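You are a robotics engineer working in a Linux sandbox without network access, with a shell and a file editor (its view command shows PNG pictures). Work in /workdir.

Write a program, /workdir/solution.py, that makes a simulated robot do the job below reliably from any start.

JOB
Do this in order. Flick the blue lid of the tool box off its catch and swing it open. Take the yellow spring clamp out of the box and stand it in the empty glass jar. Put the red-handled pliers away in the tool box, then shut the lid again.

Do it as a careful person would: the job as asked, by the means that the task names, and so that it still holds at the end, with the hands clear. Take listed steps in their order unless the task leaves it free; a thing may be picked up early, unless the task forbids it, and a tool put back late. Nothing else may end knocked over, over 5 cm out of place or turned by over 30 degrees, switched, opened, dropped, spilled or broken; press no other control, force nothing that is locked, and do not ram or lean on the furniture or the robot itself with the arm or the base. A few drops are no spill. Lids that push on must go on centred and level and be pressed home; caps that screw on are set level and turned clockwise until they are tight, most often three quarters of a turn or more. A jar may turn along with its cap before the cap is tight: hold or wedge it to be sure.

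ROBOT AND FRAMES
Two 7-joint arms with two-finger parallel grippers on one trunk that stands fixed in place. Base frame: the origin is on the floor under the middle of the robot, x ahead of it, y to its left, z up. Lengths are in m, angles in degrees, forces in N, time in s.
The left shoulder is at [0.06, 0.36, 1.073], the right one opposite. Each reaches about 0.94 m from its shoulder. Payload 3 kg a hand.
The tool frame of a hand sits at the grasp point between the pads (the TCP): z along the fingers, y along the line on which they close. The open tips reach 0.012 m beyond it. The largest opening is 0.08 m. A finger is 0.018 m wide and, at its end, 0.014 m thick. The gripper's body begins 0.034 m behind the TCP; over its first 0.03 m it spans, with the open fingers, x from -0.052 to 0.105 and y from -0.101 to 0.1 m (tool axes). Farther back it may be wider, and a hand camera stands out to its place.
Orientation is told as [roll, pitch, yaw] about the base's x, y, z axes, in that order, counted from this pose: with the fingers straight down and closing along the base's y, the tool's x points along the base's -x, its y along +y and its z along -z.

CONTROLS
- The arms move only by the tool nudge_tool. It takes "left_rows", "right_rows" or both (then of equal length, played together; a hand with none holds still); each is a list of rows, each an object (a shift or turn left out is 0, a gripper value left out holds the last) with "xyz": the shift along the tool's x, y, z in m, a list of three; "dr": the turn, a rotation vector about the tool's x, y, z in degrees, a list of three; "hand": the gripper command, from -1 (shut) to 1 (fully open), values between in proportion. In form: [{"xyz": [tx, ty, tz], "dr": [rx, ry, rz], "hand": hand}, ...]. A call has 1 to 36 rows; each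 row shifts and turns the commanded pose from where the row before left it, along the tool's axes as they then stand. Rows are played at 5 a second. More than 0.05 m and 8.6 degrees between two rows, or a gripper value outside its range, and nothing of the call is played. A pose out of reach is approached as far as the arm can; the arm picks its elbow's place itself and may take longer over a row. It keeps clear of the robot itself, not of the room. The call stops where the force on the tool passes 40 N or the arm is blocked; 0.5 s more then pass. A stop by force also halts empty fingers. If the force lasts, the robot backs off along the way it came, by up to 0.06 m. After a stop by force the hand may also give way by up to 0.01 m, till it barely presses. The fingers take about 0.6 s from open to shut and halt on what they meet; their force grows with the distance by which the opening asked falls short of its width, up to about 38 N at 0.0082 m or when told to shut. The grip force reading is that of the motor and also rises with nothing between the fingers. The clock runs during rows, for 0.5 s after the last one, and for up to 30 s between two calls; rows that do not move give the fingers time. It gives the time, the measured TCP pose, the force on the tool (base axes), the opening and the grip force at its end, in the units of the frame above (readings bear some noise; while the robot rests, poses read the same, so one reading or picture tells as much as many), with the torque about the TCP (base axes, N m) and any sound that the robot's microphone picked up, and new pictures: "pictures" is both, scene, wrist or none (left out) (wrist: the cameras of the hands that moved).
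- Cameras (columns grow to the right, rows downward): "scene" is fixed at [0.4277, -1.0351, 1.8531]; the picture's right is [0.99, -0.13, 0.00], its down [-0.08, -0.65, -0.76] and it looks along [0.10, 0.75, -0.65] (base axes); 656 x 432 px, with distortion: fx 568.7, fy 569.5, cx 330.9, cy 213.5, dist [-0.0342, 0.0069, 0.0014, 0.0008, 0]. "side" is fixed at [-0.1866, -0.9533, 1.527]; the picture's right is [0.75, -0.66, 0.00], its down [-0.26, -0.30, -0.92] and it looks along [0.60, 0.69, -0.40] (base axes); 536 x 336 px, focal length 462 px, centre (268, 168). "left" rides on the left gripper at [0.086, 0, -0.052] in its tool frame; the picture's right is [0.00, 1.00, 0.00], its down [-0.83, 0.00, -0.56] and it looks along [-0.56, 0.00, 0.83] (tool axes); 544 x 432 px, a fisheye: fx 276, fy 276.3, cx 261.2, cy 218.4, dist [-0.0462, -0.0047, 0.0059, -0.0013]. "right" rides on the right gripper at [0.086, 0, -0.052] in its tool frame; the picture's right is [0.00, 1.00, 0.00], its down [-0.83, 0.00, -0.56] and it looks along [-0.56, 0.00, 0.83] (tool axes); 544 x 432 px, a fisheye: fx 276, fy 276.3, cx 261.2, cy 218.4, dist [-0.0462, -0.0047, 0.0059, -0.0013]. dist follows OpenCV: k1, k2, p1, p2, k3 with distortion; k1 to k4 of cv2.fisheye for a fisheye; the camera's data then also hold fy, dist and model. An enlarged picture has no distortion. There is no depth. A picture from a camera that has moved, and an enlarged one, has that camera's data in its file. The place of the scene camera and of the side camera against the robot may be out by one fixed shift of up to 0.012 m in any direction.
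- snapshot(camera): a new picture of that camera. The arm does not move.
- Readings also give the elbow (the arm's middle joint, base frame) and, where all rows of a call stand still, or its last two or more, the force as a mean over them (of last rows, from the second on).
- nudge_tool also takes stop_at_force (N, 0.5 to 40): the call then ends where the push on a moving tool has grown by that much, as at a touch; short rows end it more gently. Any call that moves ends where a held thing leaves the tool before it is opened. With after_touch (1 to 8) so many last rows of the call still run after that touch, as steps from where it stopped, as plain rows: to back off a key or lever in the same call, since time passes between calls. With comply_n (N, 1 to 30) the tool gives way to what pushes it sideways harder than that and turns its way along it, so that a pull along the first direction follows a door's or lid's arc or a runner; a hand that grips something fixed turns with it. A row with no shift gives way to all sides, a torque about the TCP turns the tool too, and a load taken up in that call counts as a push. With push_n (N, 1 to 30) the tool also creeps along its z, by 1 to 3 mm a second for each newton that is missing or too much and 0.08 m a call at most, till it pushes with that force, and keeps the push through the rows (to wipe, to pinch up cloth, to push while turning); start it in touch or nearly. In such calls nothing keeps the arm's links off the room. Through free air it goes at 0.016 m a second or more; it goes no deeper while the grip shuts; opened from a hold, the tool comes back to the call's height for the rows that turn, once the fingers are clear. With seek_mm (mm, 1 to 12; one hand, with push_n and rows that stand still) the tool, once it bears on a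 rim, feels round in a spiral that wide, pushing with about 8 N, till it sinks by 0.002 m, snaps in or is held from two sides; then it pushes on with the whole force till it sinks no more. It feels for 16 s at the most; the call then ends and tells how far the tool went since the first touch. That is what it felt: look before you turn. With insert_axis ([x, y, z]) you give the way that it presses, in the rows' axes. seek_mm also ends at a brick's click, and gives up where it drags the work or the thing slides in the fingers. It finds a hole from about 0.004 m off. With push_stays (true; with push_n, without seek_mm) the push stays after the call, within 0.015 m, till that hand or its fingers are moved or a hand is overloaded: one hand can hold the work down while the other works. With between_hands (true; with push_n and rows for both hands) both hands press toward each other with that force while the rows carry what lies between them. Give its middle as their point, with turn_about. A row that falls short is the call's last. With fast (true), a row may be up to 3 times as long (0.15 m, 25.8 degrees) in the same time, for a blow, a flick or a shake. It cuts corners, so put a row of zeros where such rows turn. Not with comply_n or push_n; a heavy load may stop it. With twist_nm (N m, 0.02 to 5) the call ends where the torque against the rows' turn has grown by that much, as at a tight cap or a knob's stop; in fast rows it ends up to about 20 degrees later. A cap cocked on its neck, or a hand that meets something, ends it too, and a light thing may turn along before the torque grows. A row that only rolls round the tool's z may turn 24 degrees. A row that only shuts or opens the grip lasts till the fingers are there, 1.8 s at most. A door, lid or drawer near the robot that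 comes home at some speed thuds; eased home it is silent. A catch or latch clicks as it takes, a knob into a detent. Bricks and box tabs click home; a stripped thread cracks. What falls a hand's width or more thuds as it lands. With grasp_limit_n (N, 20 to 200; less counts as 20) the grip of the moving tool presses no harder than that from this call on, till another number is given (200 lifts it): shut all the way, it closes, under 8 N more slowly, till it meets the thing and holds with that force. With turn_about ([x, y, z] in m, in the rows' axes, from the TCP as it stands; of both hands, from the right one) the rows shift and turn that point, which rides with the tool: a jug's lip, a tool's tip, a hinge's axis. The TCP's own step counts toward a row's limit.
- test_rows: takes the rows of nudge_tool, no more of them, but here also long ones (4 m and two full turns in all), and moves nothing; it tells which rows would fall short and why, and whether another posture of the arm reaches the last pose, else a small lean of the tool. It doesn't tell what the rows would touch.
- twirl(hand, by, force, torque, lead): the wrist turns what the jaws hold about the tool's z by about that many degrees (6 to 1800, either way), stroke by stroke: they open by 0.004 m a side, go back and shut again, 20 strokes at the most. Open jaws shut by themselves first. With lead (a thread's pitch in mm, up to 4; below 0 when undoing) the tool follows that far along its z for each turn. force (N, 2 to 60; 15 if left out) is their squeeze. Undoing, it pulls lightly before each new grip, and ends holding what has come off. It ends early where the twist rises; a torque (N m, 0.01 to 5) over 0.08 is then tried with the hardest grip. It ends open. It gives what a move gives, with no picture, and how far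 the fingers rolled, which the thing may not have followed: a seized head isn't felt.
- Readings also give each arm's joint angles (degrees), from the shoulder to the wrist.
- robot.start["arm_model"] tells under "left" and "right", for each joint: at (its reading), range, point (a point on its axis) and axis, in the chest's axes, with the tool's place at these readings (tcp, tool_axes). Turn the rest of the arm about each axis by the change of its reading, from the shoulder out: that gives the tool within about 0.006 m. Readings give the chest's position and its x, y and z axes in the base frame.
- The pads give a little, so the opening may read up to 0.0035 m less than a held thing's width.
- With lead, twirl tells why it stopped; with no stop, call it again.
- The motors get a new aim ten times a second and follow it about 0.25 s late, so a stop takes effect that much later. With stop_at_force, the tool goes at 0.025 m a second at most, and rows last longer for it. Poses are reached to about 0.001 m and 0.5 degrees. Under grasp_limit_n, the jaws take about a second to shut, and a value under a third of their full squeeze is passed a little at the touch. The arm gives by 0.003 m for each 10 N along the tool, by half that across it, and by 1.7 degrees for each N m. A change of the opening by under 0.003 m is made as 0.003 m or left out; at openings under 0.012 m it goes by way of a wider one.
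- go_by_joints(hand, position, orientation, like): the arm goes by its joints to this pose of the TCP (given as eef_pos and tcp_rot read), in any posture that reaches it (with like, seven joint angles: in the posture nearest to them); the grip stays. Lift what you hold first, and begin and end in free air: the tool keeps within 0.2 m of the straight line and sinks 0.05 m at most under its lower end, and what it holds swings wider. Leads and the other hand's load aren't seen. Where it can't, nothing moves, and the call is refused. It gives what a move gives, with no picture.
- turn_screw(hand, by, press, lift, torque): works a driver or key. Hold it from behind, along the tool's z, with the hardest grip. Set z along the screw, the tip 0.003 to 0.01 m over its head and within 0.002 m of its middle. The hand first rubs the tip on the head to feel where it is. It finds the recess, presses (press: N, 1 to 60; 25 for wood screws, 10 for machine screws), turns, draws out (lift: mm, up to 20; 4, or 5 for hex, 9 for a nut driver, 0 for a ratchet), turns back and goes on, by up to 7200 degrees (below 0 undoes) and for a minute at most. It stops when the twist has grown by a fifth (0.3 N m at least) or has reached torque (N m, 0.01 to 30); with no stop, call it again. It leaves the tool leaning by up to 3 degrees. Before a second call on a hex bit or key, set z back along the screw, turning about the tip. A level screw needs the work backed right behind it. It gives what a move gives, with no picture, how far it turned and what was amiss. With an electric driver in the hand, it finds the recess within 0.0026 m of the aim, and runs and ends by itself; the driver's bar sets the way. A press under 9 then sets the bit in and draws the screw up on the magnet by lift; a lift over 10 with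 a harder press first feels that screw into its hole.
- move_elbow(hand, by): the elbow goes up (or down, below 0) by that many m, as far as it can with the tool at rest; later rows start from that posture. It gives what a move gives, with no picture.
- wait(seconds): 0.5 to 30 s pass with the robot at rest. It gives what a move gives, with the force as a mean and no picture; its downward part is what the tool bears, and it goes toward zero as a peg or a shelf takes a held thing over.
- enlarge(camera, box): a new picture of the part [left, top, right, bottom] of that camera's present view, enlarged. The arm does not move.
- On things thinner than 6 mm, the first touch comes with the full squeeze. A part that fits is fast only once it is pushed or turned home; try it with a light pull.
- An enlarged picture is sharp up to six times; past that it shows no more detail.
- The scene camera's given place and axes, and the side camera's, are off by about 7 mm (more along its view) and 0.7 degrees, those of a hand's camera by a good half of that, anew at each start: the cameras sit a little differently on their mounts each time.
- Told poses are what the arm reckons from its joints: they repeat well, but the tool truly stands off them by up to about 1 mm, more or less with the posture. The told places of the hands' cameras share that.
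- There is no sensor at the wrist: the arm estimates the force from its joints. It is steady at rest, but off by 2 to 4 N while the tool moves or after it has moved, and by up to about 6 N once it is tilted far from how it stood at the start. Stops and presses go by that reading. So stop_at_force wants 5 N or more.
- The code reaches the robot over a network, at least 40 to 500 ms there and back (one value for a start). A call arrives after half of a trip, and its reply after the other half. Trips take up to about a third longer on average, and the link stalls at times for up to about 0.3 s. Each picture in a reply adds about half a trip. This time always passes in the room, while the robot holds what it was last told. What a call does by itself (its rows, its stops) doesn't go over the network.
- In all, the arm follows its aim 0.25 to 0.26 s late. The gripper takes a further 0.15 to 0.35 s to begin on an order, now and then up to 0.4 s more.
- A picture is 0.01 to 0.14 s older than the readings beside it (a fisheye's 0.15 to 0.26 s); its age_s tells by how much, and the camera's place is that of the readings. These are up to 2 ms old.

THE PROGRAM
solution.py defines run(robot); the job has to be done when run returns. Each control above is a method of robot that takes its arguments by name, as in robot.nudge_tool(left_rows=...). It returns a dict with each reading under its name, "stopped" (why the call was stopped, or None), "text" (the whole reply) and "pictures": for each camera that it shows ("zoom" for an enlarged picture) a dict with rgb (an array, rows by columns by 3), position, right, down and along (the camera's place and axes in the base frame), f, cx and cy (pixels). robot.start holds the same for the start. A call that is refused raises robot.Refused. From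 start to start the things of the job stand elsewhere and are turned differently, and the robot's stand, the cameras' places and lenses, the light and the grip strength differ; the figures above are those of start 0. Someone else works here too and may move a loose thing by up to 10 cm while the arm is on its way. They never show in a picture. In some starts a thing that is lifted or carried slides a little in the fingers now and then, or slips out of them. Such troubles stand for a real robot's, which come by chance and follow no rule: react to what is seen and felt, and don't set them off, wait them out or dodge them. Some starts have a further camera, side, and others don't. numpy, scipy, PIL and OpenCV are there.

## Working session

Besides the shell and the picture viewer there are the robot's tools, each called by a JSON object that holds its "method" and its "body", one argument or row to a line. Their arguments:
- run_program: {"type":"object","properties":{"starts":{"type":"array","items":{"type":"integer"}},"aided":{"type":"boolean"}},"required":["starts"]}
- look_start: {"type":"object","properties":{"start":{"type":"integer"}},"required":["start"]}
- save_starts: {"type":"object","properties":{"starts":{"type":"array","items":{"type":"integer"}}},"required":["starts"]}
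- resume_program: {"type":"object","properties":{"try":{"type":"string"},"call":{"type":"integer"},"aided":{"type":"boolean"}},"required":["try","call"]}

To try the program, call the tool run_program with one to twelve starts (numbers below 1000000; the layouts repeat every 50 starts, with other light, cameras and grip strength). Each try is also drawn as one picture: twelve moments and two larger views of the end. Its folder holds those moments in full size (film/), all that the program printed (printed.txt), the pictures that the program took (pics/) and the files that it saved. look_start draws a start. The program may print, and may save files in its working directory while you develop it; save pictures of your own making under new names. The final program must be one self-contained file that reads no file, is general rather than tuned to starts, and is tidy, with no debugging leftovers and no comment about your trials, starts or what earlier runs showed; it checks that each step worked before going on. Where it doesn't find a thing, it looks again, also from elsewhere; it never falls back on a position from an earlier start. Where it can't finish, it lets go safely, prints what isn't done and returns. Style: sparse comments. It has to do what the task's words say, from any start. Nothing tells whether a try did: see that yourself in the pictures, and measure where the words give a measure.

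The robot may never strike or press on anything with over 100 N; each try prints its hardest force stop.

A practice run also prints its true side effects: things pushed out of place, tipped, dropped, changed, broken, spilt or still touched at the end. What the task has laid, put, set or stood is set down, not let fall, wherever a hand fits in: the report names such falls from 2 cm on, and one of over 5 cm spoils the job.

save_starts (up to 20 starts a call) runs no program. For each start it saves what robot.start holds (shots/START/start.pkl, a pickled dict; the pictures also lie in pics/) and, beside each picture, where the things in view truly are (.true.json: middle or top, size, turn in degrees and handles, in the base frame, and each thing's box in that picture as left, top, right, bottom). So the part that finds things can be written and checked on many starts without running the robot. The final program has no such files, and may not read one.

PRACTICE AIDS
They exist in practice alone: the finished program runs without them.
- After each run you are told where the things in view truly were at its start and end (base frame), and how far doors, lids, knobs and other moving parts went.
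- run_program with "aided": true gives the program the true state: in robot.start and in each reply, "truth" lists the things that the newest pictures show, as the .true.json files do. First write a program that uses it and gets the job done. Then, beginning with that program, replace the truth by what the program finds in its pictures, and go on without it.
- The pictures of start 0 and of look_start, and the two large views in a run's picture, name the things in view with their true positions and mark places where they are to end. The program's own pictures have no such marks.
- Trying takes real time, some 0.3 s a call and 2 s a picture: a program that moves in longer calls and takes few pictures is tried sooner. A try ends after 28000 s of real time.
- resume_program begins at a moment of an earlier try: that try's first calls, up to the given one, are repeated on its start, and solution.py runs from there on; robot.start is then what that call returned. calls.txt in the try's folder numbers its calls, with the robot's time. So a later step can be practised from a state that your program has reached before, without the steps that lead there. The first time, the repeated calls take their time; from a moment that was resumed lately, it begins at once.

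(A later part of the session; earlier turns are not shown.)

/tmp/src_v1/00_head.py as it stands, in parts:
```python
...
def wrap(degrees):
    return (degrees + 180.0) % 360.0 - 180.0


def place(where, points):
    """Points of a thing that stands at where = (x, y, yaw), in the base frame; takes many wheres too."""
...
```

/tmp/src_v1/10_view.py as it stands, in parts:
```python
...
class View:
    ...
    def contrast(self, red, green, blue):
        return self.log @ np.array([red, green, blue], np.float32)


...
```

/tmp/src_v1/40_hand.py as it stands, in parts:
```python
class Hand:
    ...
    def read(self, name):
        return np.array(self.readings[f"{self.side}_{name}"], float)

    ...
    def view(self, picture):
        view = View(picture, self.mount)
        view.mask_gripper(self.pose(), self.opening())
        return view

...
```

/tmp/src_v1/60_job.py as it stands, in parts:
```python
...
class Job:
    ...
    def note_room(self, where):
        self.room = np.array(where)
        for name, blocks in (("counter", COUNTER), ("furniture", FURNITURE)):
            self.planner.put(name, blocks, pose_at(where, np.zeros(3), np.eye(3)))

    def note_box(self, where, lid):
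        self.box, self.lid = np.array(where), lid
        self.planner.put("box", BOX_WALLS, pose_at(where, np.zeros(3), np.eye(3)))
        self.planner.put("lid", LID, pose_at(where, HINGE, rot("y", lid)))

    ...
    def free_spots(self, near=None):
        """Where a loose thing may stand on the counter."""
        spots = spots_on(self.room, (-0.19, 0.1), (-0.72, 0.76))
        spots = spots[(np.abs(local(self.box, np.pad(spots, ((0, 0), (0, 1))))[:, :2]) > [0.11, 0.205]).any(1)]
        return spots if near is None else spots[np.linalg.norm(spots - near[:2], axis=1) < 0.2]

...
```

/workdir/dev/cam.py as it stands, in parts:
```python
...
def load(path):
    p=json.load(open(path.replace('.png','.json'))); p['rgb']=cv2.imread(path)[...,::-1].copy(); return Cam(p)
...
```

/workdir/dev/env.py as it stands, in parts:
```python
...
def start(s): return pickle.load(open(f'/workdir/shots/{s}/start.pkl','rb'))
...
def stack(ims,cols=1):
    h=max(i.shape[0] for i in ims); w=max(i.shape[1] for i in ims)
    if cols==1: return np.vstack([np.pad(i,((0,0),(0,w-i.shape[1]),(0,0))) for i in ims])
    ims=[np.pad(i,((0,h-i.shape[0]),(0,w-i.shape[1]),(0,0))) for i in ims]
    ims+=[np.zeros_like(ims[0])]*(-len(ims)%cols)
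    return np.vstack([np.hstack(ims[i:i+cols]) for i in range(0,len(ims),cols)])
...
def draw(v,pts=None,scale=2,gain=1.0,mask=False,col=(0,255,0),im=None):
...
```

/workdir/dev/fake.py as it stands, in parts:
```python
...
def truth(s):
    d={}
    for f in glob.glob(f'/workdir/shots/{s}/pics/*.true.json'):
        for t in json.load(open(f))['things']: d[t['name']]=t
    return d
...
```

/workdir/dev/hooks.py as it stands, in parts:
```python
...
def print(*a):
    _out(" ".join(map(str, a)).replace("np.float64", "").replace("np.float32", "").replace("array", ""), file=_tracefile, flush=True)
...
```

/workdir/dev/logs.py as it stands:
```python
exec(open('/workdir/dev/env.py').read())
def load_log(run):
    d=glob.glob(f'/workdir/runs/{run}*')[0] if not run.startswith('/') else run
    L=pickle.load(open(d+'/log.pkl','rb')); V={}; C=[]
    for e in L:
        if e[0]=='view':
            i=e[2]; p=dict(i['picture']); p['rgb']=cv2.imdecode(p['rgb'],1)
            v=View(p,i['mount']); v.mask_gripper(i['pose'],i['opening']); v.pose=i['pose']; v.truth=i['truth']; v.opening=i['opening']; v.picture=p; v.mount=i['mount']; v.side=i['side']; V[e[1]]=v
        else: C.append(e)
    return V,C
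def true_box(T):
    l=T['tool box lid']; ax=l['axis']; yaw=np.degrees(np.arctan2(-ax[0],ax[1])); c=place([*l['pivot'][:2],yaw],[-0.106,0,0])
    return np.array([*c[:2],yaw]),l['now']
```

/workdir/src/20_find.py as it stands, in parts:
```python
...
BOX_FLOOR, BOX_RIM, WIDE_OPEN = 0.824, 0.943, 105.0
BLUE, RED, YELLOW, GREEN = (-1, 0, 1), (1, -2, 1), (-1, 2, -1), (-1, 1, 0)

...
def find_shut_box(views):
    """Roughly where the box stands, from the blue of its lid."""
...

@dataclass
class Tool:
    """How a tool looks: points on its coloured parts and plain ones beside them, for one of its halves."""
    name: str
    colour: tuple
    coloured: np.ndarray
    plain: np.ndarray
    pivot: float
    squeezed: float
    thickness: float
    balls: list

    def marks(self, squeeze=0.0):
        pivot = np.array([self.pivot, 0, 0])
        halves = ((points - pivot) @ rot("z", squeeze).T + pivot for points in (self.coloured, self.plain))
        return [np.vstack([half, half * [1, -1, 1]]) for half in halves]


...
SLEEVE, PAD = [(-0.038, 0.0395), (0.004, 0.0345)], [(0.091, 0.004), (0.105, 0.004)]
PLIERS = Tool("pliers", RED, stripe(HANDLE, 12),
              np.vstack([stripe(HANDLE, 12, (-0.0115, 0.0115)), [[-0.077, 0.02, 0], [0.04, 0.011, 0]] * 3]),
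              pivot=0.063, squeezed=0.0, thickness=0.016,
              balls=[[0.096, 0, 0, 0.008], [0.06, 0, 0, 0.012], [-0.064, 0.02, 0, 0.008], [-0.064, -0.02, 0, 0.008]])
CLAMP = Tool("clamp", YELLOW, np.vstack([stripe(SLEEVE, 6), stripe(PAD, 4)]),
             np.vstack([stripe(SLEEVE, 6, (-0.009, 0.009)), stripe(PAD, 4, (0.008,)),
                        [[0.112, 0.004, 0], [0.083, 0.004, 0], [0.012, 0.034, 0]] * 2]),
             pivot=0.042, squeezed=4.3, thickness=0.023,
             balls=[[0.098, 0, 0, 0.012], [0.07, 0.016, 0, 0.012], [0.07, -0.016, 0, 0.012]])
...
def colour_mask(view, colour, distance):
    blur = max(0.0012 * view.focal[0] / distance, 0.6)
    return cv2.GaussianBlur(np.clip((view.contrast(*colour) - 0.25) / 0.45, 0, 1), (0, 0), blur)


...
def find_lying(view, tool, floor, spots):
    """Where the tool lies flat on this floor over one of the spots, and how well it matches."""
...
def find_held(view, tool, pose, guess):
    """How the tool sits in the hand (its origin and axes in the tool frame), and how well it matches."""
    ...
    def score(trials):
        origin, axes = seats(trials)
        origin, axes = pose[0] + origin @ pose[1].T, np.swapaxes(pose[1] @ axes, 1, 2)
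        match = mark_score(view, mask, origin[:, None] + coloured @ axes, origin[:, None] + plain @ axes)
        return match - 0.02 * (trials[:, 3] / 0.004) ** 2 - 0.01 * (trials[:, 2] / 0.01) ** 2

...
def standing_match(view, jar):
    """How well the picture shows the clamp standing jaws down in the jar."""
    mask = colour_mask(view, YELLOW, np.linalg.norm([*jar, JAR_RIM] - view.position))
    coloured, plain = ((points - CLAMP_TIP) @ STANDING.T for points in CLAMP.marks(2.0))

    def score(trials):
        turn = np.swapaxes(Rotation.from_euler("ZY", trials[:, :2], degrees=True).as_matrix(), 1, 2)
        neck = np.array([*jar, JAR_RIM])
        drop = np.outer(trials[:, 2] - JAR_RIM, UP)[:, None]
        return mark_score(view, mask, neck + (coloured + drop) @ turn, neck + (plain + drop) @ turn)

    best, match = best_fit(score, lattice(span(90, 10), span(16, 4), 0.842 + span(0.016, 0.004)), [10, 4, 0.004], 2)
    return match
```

```bash
cd /workdir && python - <<'EOF'
p='src/20_find.py'; s=open(p).read()
s=s.replace("[[-0.077, 0.02, 0], [0.04, 0.011, 0]] * 3]","[[-0.073, 0.02, 0.008], [0.037, 0.012, 0.005]] * 3]")
s=s.replace("return match - 0.02 * (trials[:, 3] / 0.004) ** 2 - 0.01 * (trials[:, 2] / 0.01) ** 2","return match - 0.01 * ((trials / [12, 20, 0.008, 0.003]) ** 2).sum(1)")
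open(p,'w').write(s)
EOF
cat > /tmp/ev3.py <<'EOF'
exec(open('/workdir/dev/logs.py').read())
ims=[]
for run in ['022_start0']+[f'023_start{s}' for s in (2,22,3,45)]:
    V,C=load_log(run); last={}
    for name,tag,a,o in C:
        v=V[tag]
        if name=='find_held':
            tool=PLIERS if a[0]=='pliers' else CLAMP
            g=last.get(a[0],a[2])
            seat,m=find_held(v,tool,a[1],g); last[a[0]]=seat
            T=v.truth.get('pliers' if tool is PLIERS else 'spring clamp',{})
            ax=(a[1][1]@seat[1])[:,0]
            print(run,tag,a[0],seat[0],Rotation.from_matrix(seat[1]@FLIPPED).as_euler('YZX',degrees=True).round(1),round(m,2),'tilt',round(np.degrees(np.arcsin(-ax[2])),1),'true',T.get('tilt'),T.get('foot_top_z'))
            if tool is PLIERS:
                c,p=tool.marks(); f=lambda P:a[1][0]+(seat[0]+P@seat[1].T)@a[1][1].T
                ims.append(draw(v,f(p),1,col=(255,255,0),im=draw(v,f(c),1)))
        if name=='find_lying' and a[0]=='pliers':
            w,m=find_lying(v,PLIERS,a[1],a[2]); print('   lying',tag,w,round(m,2),'old',o)
cv2.imwrite('/tmp/j.png',stack(ims,3))
EOF
python /tmp/ev3.py
```

```text
022_start0 8 clamp [ 0.0011 -0.      0.0011] [-16.5   0.2   0. ] 0.72 tilt 21.5 true 25 [0.913, 1.0]
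022_start0 10 clamp [ 0.     -0.      0.0005] [-16.    0.6  -0. ] 0.68 tilt 88.4 true 93 [0.95, 1.105]
022_start0 11 clamp [0.003 0.    0.004] [-20.5   0.6   0. ] 0.65 tilt 85.7 true 95 [0.949, 1.105]
   lying 14 [ 0.5534  0.3314 86.125 ] 0.9 old (array([ 0.5535,  0.3312, 86.125 ]), np.float32(0.8973573))
   lying 15 [ 0.5534  0.3307 86.125 ] 0.86 old (array([ 0.5534,  0.3306, 86.125 ]), np.float32(0.86083525))
022_start0 16 pliers [ 0.0007 -0.0001  0.0055] [-0.  -4.1  0. ] 0.67 tilt 0.1 true 1 [0.958, 0.976]
022_start0 18 pliers [-0.0005 -0.0001  0.0065] [1.5 0.6 0.1] 0.47 tilt -2.3 true 1 [1.012, 1.032]
   lying 19 [ 0.6663  0.011  43.    ] 0.89 old (array([ 0.6663,  0.011 , 43.    ]), np.float32(0.8907831))
023_start2 8 clamp [ 0.0001 -0.      0.0012] [-17.2   1.1   0. ] 0.75 tilt 22.3 true 25 [0.915, 1.001]
023_start2 10 clamp [-0.0021 -0.0001 -0.0012] [-15.    0.9  -0. ] 0.74 tilt 85.4 true 90 [0.951, 1.106]
023_start2 11 clamp [-0.0021 -0.0001 -0.0012] [-14.7   0.9  -0. ] 0.74 tilt 85.1 true 90 [0.951, 1.106]
   lying 14 [  0.6257   0.2737 168.75  ] 0.97 old (array([  0.6257,   0.2737, 168.75  ]), np.float32(0.97172505))
   lying 15 [  0.626   0.273 168.375] 0.99 old (array([  0.626,   0.273, 168.375]), np.float32(0.98727715))
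023_start22 8 clamp [-0.001  -0.0001  0.0006] [-17.7   1.5  -0. ] 0.55 tilt 22.6 true 24 [0.917, 1.002]
023_start22 10 clamp [ 0.0004 -0.      0.0013] [-18.    1.3   0. ] 0.56 tilt 89.6 true 91 [0.952, 1.107]
023_start22 11 clamp [ 0.0003 -0.      0.0016] [-18.8   1.3   0. ] 0.54 tilt 89.8 true 91 [0.953, 1.107]
   lying 14 [  0.6464   0.4706 278.875 ] 0.94 old (array([  0.6464,   0.4706, 278.875 ]), np.float32(0.9354204))
   lying 15 [  0.6464   0.4717 279.25  ] 0.89 old (array([  0.6462,   0.4719, 279.25  ]), np.float32(0.89523923))
023_start22 16 pliers [0.0008 0.     0.0062] [3.5 0.6 0. ] 0.67 tilt -3.3 true 1 [0.959, 0.976]
023_start22 18 pliers [0.0027 0.     0.0046] [2.5 0.4 0. ] 0.96 tilt -0.3 true 2 [1.011, 1.031]
   lying 19 [  0.7157   0.0503 222.5   ] 0.96 old (array([  0.7157,   0.0503, 222.5   ]), np.float32(0.9585248))
023_start3 8 clamp [-0.001  -0.      0.0019] [-24.5   0.9   0. ] 0.56 tilt 24.6 true 26 [0.914, 1.002]
023_start3 10 clamp [ 0.0001 -0.      0.0024] [-26.    0.7   0. ] 0.57 tilt 89.7 true 90 [0.953, 1.107]
023_start3 11 clamp [-0.0005 -0.      0.0021] [-25.3   0.6   0. ] 0.58 tilt 89.2 true 90 [0.953, 1.107]
   lying 14 [  0.6953   0.4856 219.375 ] 0.87 old (array([  0.6971,   0.4873, 219.    ]), np.float32(0.8836284))
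   lying 15 [  0.6965   0.4863 218.625 ] 0.9 old (array([  0.6972,   0.4867, 219.    ]), np.float32(0.9014664))
023_start3 16 pliers [0.0103 0.0002 0.0054] [13.5  1.5  0. ] 0.45 tilt 11.4 true 14 [0.921, 0.978]
023_start3 18 pliers [0.0101 0.0002 0.0054] [11.   3.   0.1] 0.83 tilt 23.3 true 24 [0.978, 1.064]
023_start45 8 clamp [0.002  0.     0.0039] [-24.5   1.1   0. ] 0.61 tilt 29.5 true 31 [0.901, 1.002]
023_start45 10 clamp [0.001  0.     0.0031] [-24.7   0.4   0. ] 0.57 tilt 88.8 true 92 [0.952, 1.107]
023_start45 11 clamp [0.0017 0.     0.0029] [-25.3   0.6   0. ] 0.56 tilt 89.5 true 92 [0.949, 1.104]
```

View /tmp/j.png

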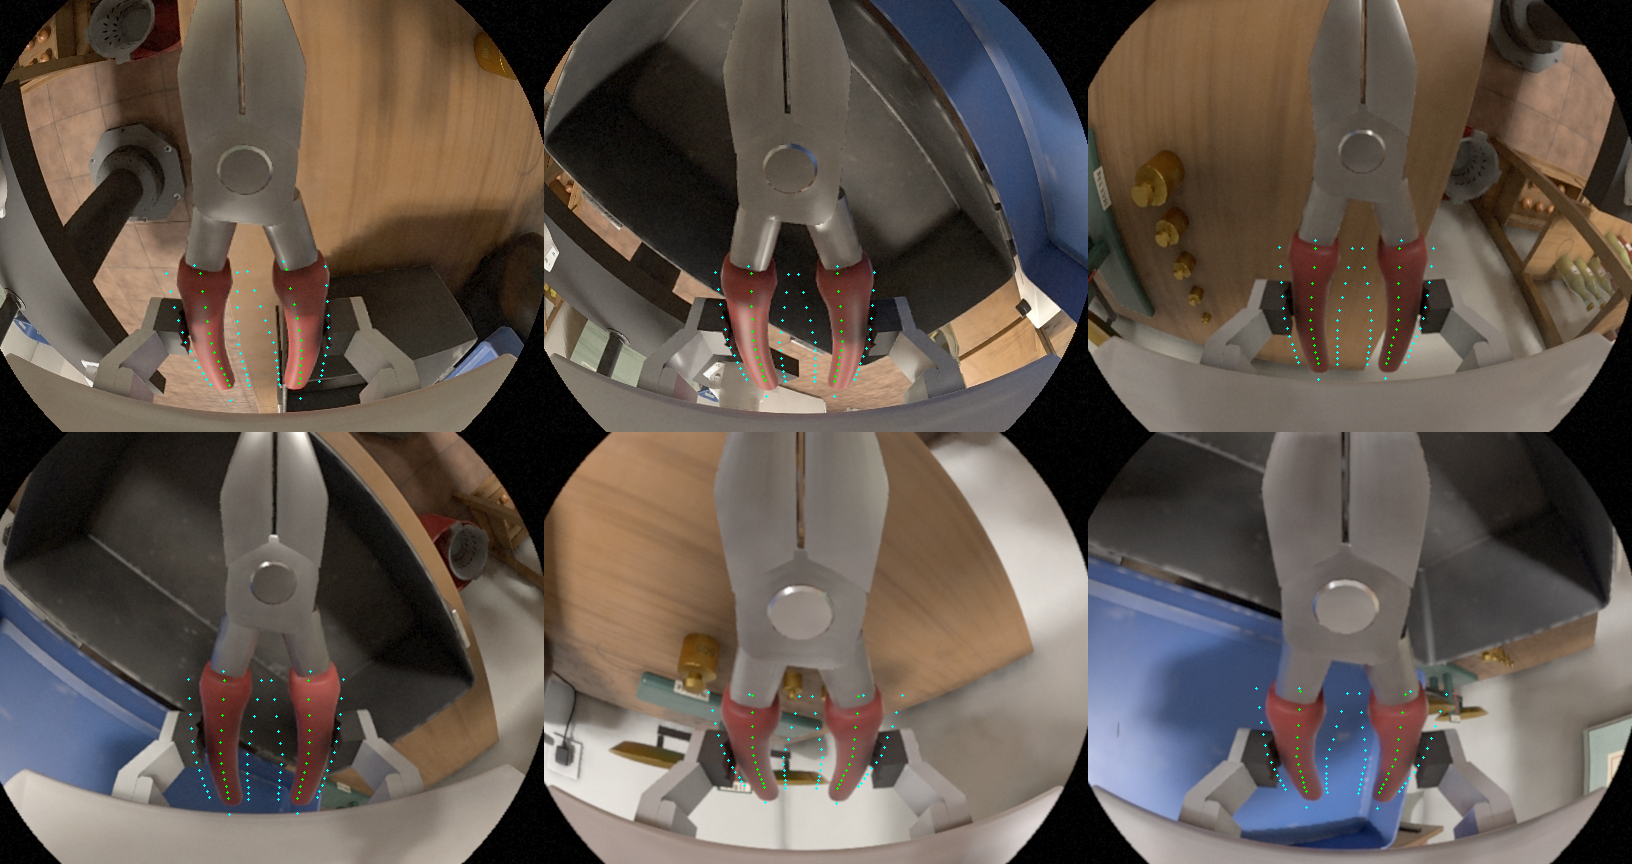

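```bash
cd /workdir && cat > /tmp/ev4.py <<'EOF'
exec(open('/workdir/dev/logs.py').read())
for sq in (0,0.4,0.8,1.2):
  PLIERS.squeezed=sq; out=[]
  for run in ['022_start0']+[f'023_start{s}' for s in (22,3)]:
    V,C=load_log(run); last={}
    for name,tag,a,o in C:
        v=V[tag]
        if name=='find_held' and a[0]=='pliers':
            g=last.setdefault(a[0],a[2])
            seat,m=find_held(v,PLIERS,a[1],g)
            out.append(f"{seat[0][[0,2]]*1000} {Rotation.from_matrix(seat[1]@FLIPPED).as_euler('YZX',degrees=True)[:2].round(1)} {m:.2f}")
  print(sq); print('\n'.join(out))
EOF
python /tmp/ev4.py
```

```text
0
[0.7481 5.5   ] [-0.  -4.1] 0.67
[-0.7301  6.7694] [1.5 0.4] 0.47
[0.7638 6.2037] [3.5 0.6] 0.67
[2.4489 4.6528] [2.2 0.4] 0.96
[10.3313  5.3529] [13.5  1.5] 0.45
[5.9479 6.4036] [10.5  2.4] 0.82
0.4
[0.256  5.2522] [-0.5 -3.7] 0.65
[0.4933 5.737 ] [1.5 0.4] 0.48
[1.7009 5.1446] [3.5 0.4] 0.66
[2.9289 4.1336] [2.2 0.4] 0.96
[11.6165  4.273 ] [13.5  0.9] 0.44
[6.5942 5.7752] [10.5  2.2] 0.81
0.8
[-0.4999  6.0065] [ 0.8 -0.7] 0.65
[1.7169 4.4622] [1.3 0.2] 0.48
[2.4109 4.3607] [3.2 0.2] 0.64
[4.126  3.0672] [2.5 0.2] 0.94
[12.0178  3.7635] [13.   0.6] 0.42
[7.4422 4.8553] [10.5  1.7] 0.80
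1.2
[0.7324 4.9871] [ 1.  -0.8] 0.65
[2.9335 3.4223] [ 1.5 -0.2] 0.47
[3.8246 3.0109] [3.5 0.2] 0.62
[4.8425 2.2852] [2.5 0.2] 0.92
[13.5344  2.5854] [13.2  0.2] 0.40
[8.3346 4.1814] [10.5  1.5] 0.78
```

```bash
cd /workdir && python - <<'EOF'
p='src/20_find.py'; s=open(p).read()
s=s.replace("BLUE, RED, YELLOW, GREEN = (-1, 0, 1), (1, -2, 1), (-1, 2, -1), (-1, 1, 0)","BLUE, GREEN = (-1, 0, 1), (-1, 1, 0)")
s=s.replace('''@dataclass
class Tool:''','''def red(view):
    return (np.minimum(view.contrast(1, -2, 1), view.contrast(1, -1, 0)) - 0.14) / 0.32


def yellow(view):
    return (view.contrast(-1, 2, -1) - 0.25) / 0.45


@dataclass(eq=False)
class Tool:''')
s=s.replace("    colour: tuple\n","    colour: object\n")
s=s.replace('Tool("pliers", RED,','Tool("pliers", red,').replace('Tool("clamp", YELLOW,','Tool("clamp", yellow,').replace("colour_mask(view, YELLOW,","colour_mask(view, yellow,")
s=s.replace("np.clip((view.contrast(*colour) - 0.25) / 0.45, 0, 1)","np.clip(colour(view), 0, 1)")
s=s.replace("pivot=0.063, squeezed=0.0,","pivot=0.063, squeezed=0.6,")
open(p,'w').write(s)
EOF
sed -i 's/for sq in (0,0.4,0.8,1.2)/for sq in (0.6,)/' /tmp/ev4.py; python /tmp/ev4.py
cat > /tmp/ev5.py <<'EOF'
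exec(open('/workdir/dev/env.py').read())
def truth(s):
    d={}
    for f in glob.glob(f'/workdir/shots/{s}/pics/*.true.json'):
        for t in json.load(open(f))['things']: d[t['name']]=t
    return d
class Rb: pass
for s in sorted(int(x.split('/')[-1]) for x in glob.glob('/workdir/shots/*')):
    r=Rb(); r.start=start(s); job=Job(r); T=truth(s)
    views=[h.view(r.start['pictures'][h.side]) for h in job.hands]
    where,m=find_shut_box(views); job.note_room(where); job.note_box(where,0)
    w,mm=find_lying(views[1],PLIERS,TABLE_Z,job.free_spots()); w2,m2=find_lying(views[0],PLIERS,TABLE_Z,job.free_spots())
    p=T['pliers']; pl=np.array([*place([*p['centre'][:2],p['yaw']],[-0.016,0.007,0])[:2],p['yaw']])
    print(s,round(float(m),2),None if w is None else ((w[:2]-pl[:2])*1000).round(),None if w is None else round(wrap(w[2]-pl[2])),round(float(mm),2),'right view',round(float(m2),2))
EOF
python /tmp/ev5.py | column -c 200
```

```text
0.6
[3.1833 2.9298] [ 1.2 -0.9] 0.87
[2.2113 4.2013] [ 1.3 -0.2] 0.82
[2.4181 4.3712] [3.  0.2] 0.95
[4.6255 3.0454] [2.5 0. ] 0.95
[11.4666  3.5221] [12.2  1.1] 0.74
[7.0442 5.4376] [10.5  0.6] 0.89bash: column: command not found
Exception ignored on flushing sys.stdout:
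BrokenPipeError: [Errno 32] Broken pipe
```

```bash
cd /workdir && python /tmp/ev5.py | paste - - ; python /tmp/ev3.py | grep lying | cut -c1-140
```

```text
0 0.66 [-0. -5.] 0 0.94 right view 0.82	1 0.84 [-1.  0.] 0 0.9 right view 0.71
2 0.7 [-4. -1.] -1 0.95 right view 0.23	3 0.62 [-4. -1.] 0 0.89 right view 0.71
4 0.66 [-7.  2.] 1 0.93 right view 0.54	5 0.81 [-7. -2.] -1 0.85 right view 0.63
6 0.76 [-3.  1.] 0 0.83 right view 0.65	7 0.74 [-1. -2.] 0 0.91 right view 0.43
8 0.84 [-2.  0.] 0 0.89 right view 0.7	9 0.67 [ 1. -2.] -1 0.89 right view 0.68
10 0.77 [-7. -3.] -1 0.94 right view 0.31	11 0.71 [-1. -2.] 0 0.93 right view 0.82
12 0.69 [-6. -2.] 0 0.87 right view 0.0	13 0.69 [1. 0.] 1 0.88 right view 0.79
14 0.78 [-2. -1.] 1 0.9 right view 0.37	15 0.72 [ 1. -2.] 0 0.96 right view 0.8
16 0.75 [-3. -0.] 0 0.92 right view 0.76	17 0.74 [-4. -3.] 0 0.95 right view 0.77
18 0.87 [-6. -1.] -1 0.92 right view 0.68	19 0.67 [-7.  4.] -1 0.89 right view 0.56
20 0.64 [ 1. -6.] 0 0.92 right view 0.78	21 0.72 [-6. -1.] 1 0.92 right view 0.82
22 0.66 [-5. -1.] 0 0.9 right view 0.74	23 0.75 [-5. -3.] 0 0.88 right view 0.84
24 0.85 [-4. -3.] 1 0.89 right view 0.8	25 0.72 [-5. -1.] 1 0.74 right view 0.65
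26 0.76 [ 1. -1.] -1 0.82 right view 0.46	27 0.61 [-1. -4.] 0 0.88 right view 0.73
28 0.62 [ 0. -3.] 0 0.73 right view 0.59	29 0.82 [-8. -1.] 0 0.96 right view 0.72
30 0.76 [-5. -4.] 1 0.91 right view 0.5	31 0.68 [-4. -4.] 0 0.92 right view 0.52
32 0.66 [-1. -4.] 0 0.87 right view 0.53	33 0.67 [-2. -3.] 0 0.84 right view 0.43
34 0.65 [-6. -2.] -1 0.86 right view 0.58	35 0.67 [-7.  1.] 1 0.93 right view 0.39
36 0.66 [-2. -3.] 0 0.93 right view 0.43	37 0.6 [-2. -1.] 0 0.85 right view 0.54
38 0.64 [ -4. -36.] 176 0.68 right view 0.67	39 0.67 [-2.  0.] 0 0.87 right view 0.51
40 0.71 [ 0. -0.] 0 0.87 right view 0.49	41 0.7 [-4. -1.] 1 0.81 right view 0.56
42 0.61 [ 1. -3.] 0 0.87 right view 0.7	43 0.71 [-16.  -3.] 0 0.84 right view 0.68
44 0.74 [-4. -1.] 0 0.93 right view 0.79	45 0.72 [-1. -0.] 0 0.93 right view 0.0
46 0.77 [-3. -2.] 0 0.92 right view 0.77	47 0.62 [-4. -2.] 0 0.93 right view 0.69
48 0.64 [-5. -4.] 1 0.92 right view 0.63	49 0.7 [-5. -0.] 0 0.95 right view 0.11
   lying 14 [ 0.5516  0.3312 86.125 ] 0.97 old (array([ 0.5535,  0.3312, 86.125 ]), np.float32(0.8973573))
   lying 15 [ 0.552   0.3308 85.75  ] 0.95 old (array([ 0.5534,  0.3306, 86.125 ]), np.float32(0.86083525))
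   lying 19 [ 0.6672  0.0105 43.    ] 0.97 old (array([ 0.6663,  0.011 , 43.    ]), np.float32(0.8907831))
   lying 14 [  0.6257   0.2737 168.75  ] 0.97 old (array([  0.6257,   0.2737, 168.75  ]), np.float32(0.97172505))
   lying 15 [  0.6258   0.2733 168.375 ] 0.99 old (array([  0.626,   0.273, 168.375]), np.float32(0.98727715))
   lying 14 [  0.6459   0.4705 278.875 ] 0.97 old (array([  0.6464,   0.4706, 278.875 ]), np.float32(0.9354204))
   lying 15 [  0.6464   0.471  278.875 ] 0.94 old (array([  0.6462,   0.4719, 279.25  ]), np.float32(0.89523923))
   lying 19 [  0.7153   0.0503 222.5   ] 0.96 old (array([  0.7157,   0.0503, 222.5   ]), np.float32(0.9585248))
   lying 14 [  0.6949   0.4856 219.    ] 0.9 old (array([  0.6971,   0.4873, 219.    ]), np.float32(0.8836284))
   lying 15 [  0.6961   0.4863 219.    ] 0.93 old (array([  0.6972,   0.4867, 219.    ]), np.float32(0.9014664))
```

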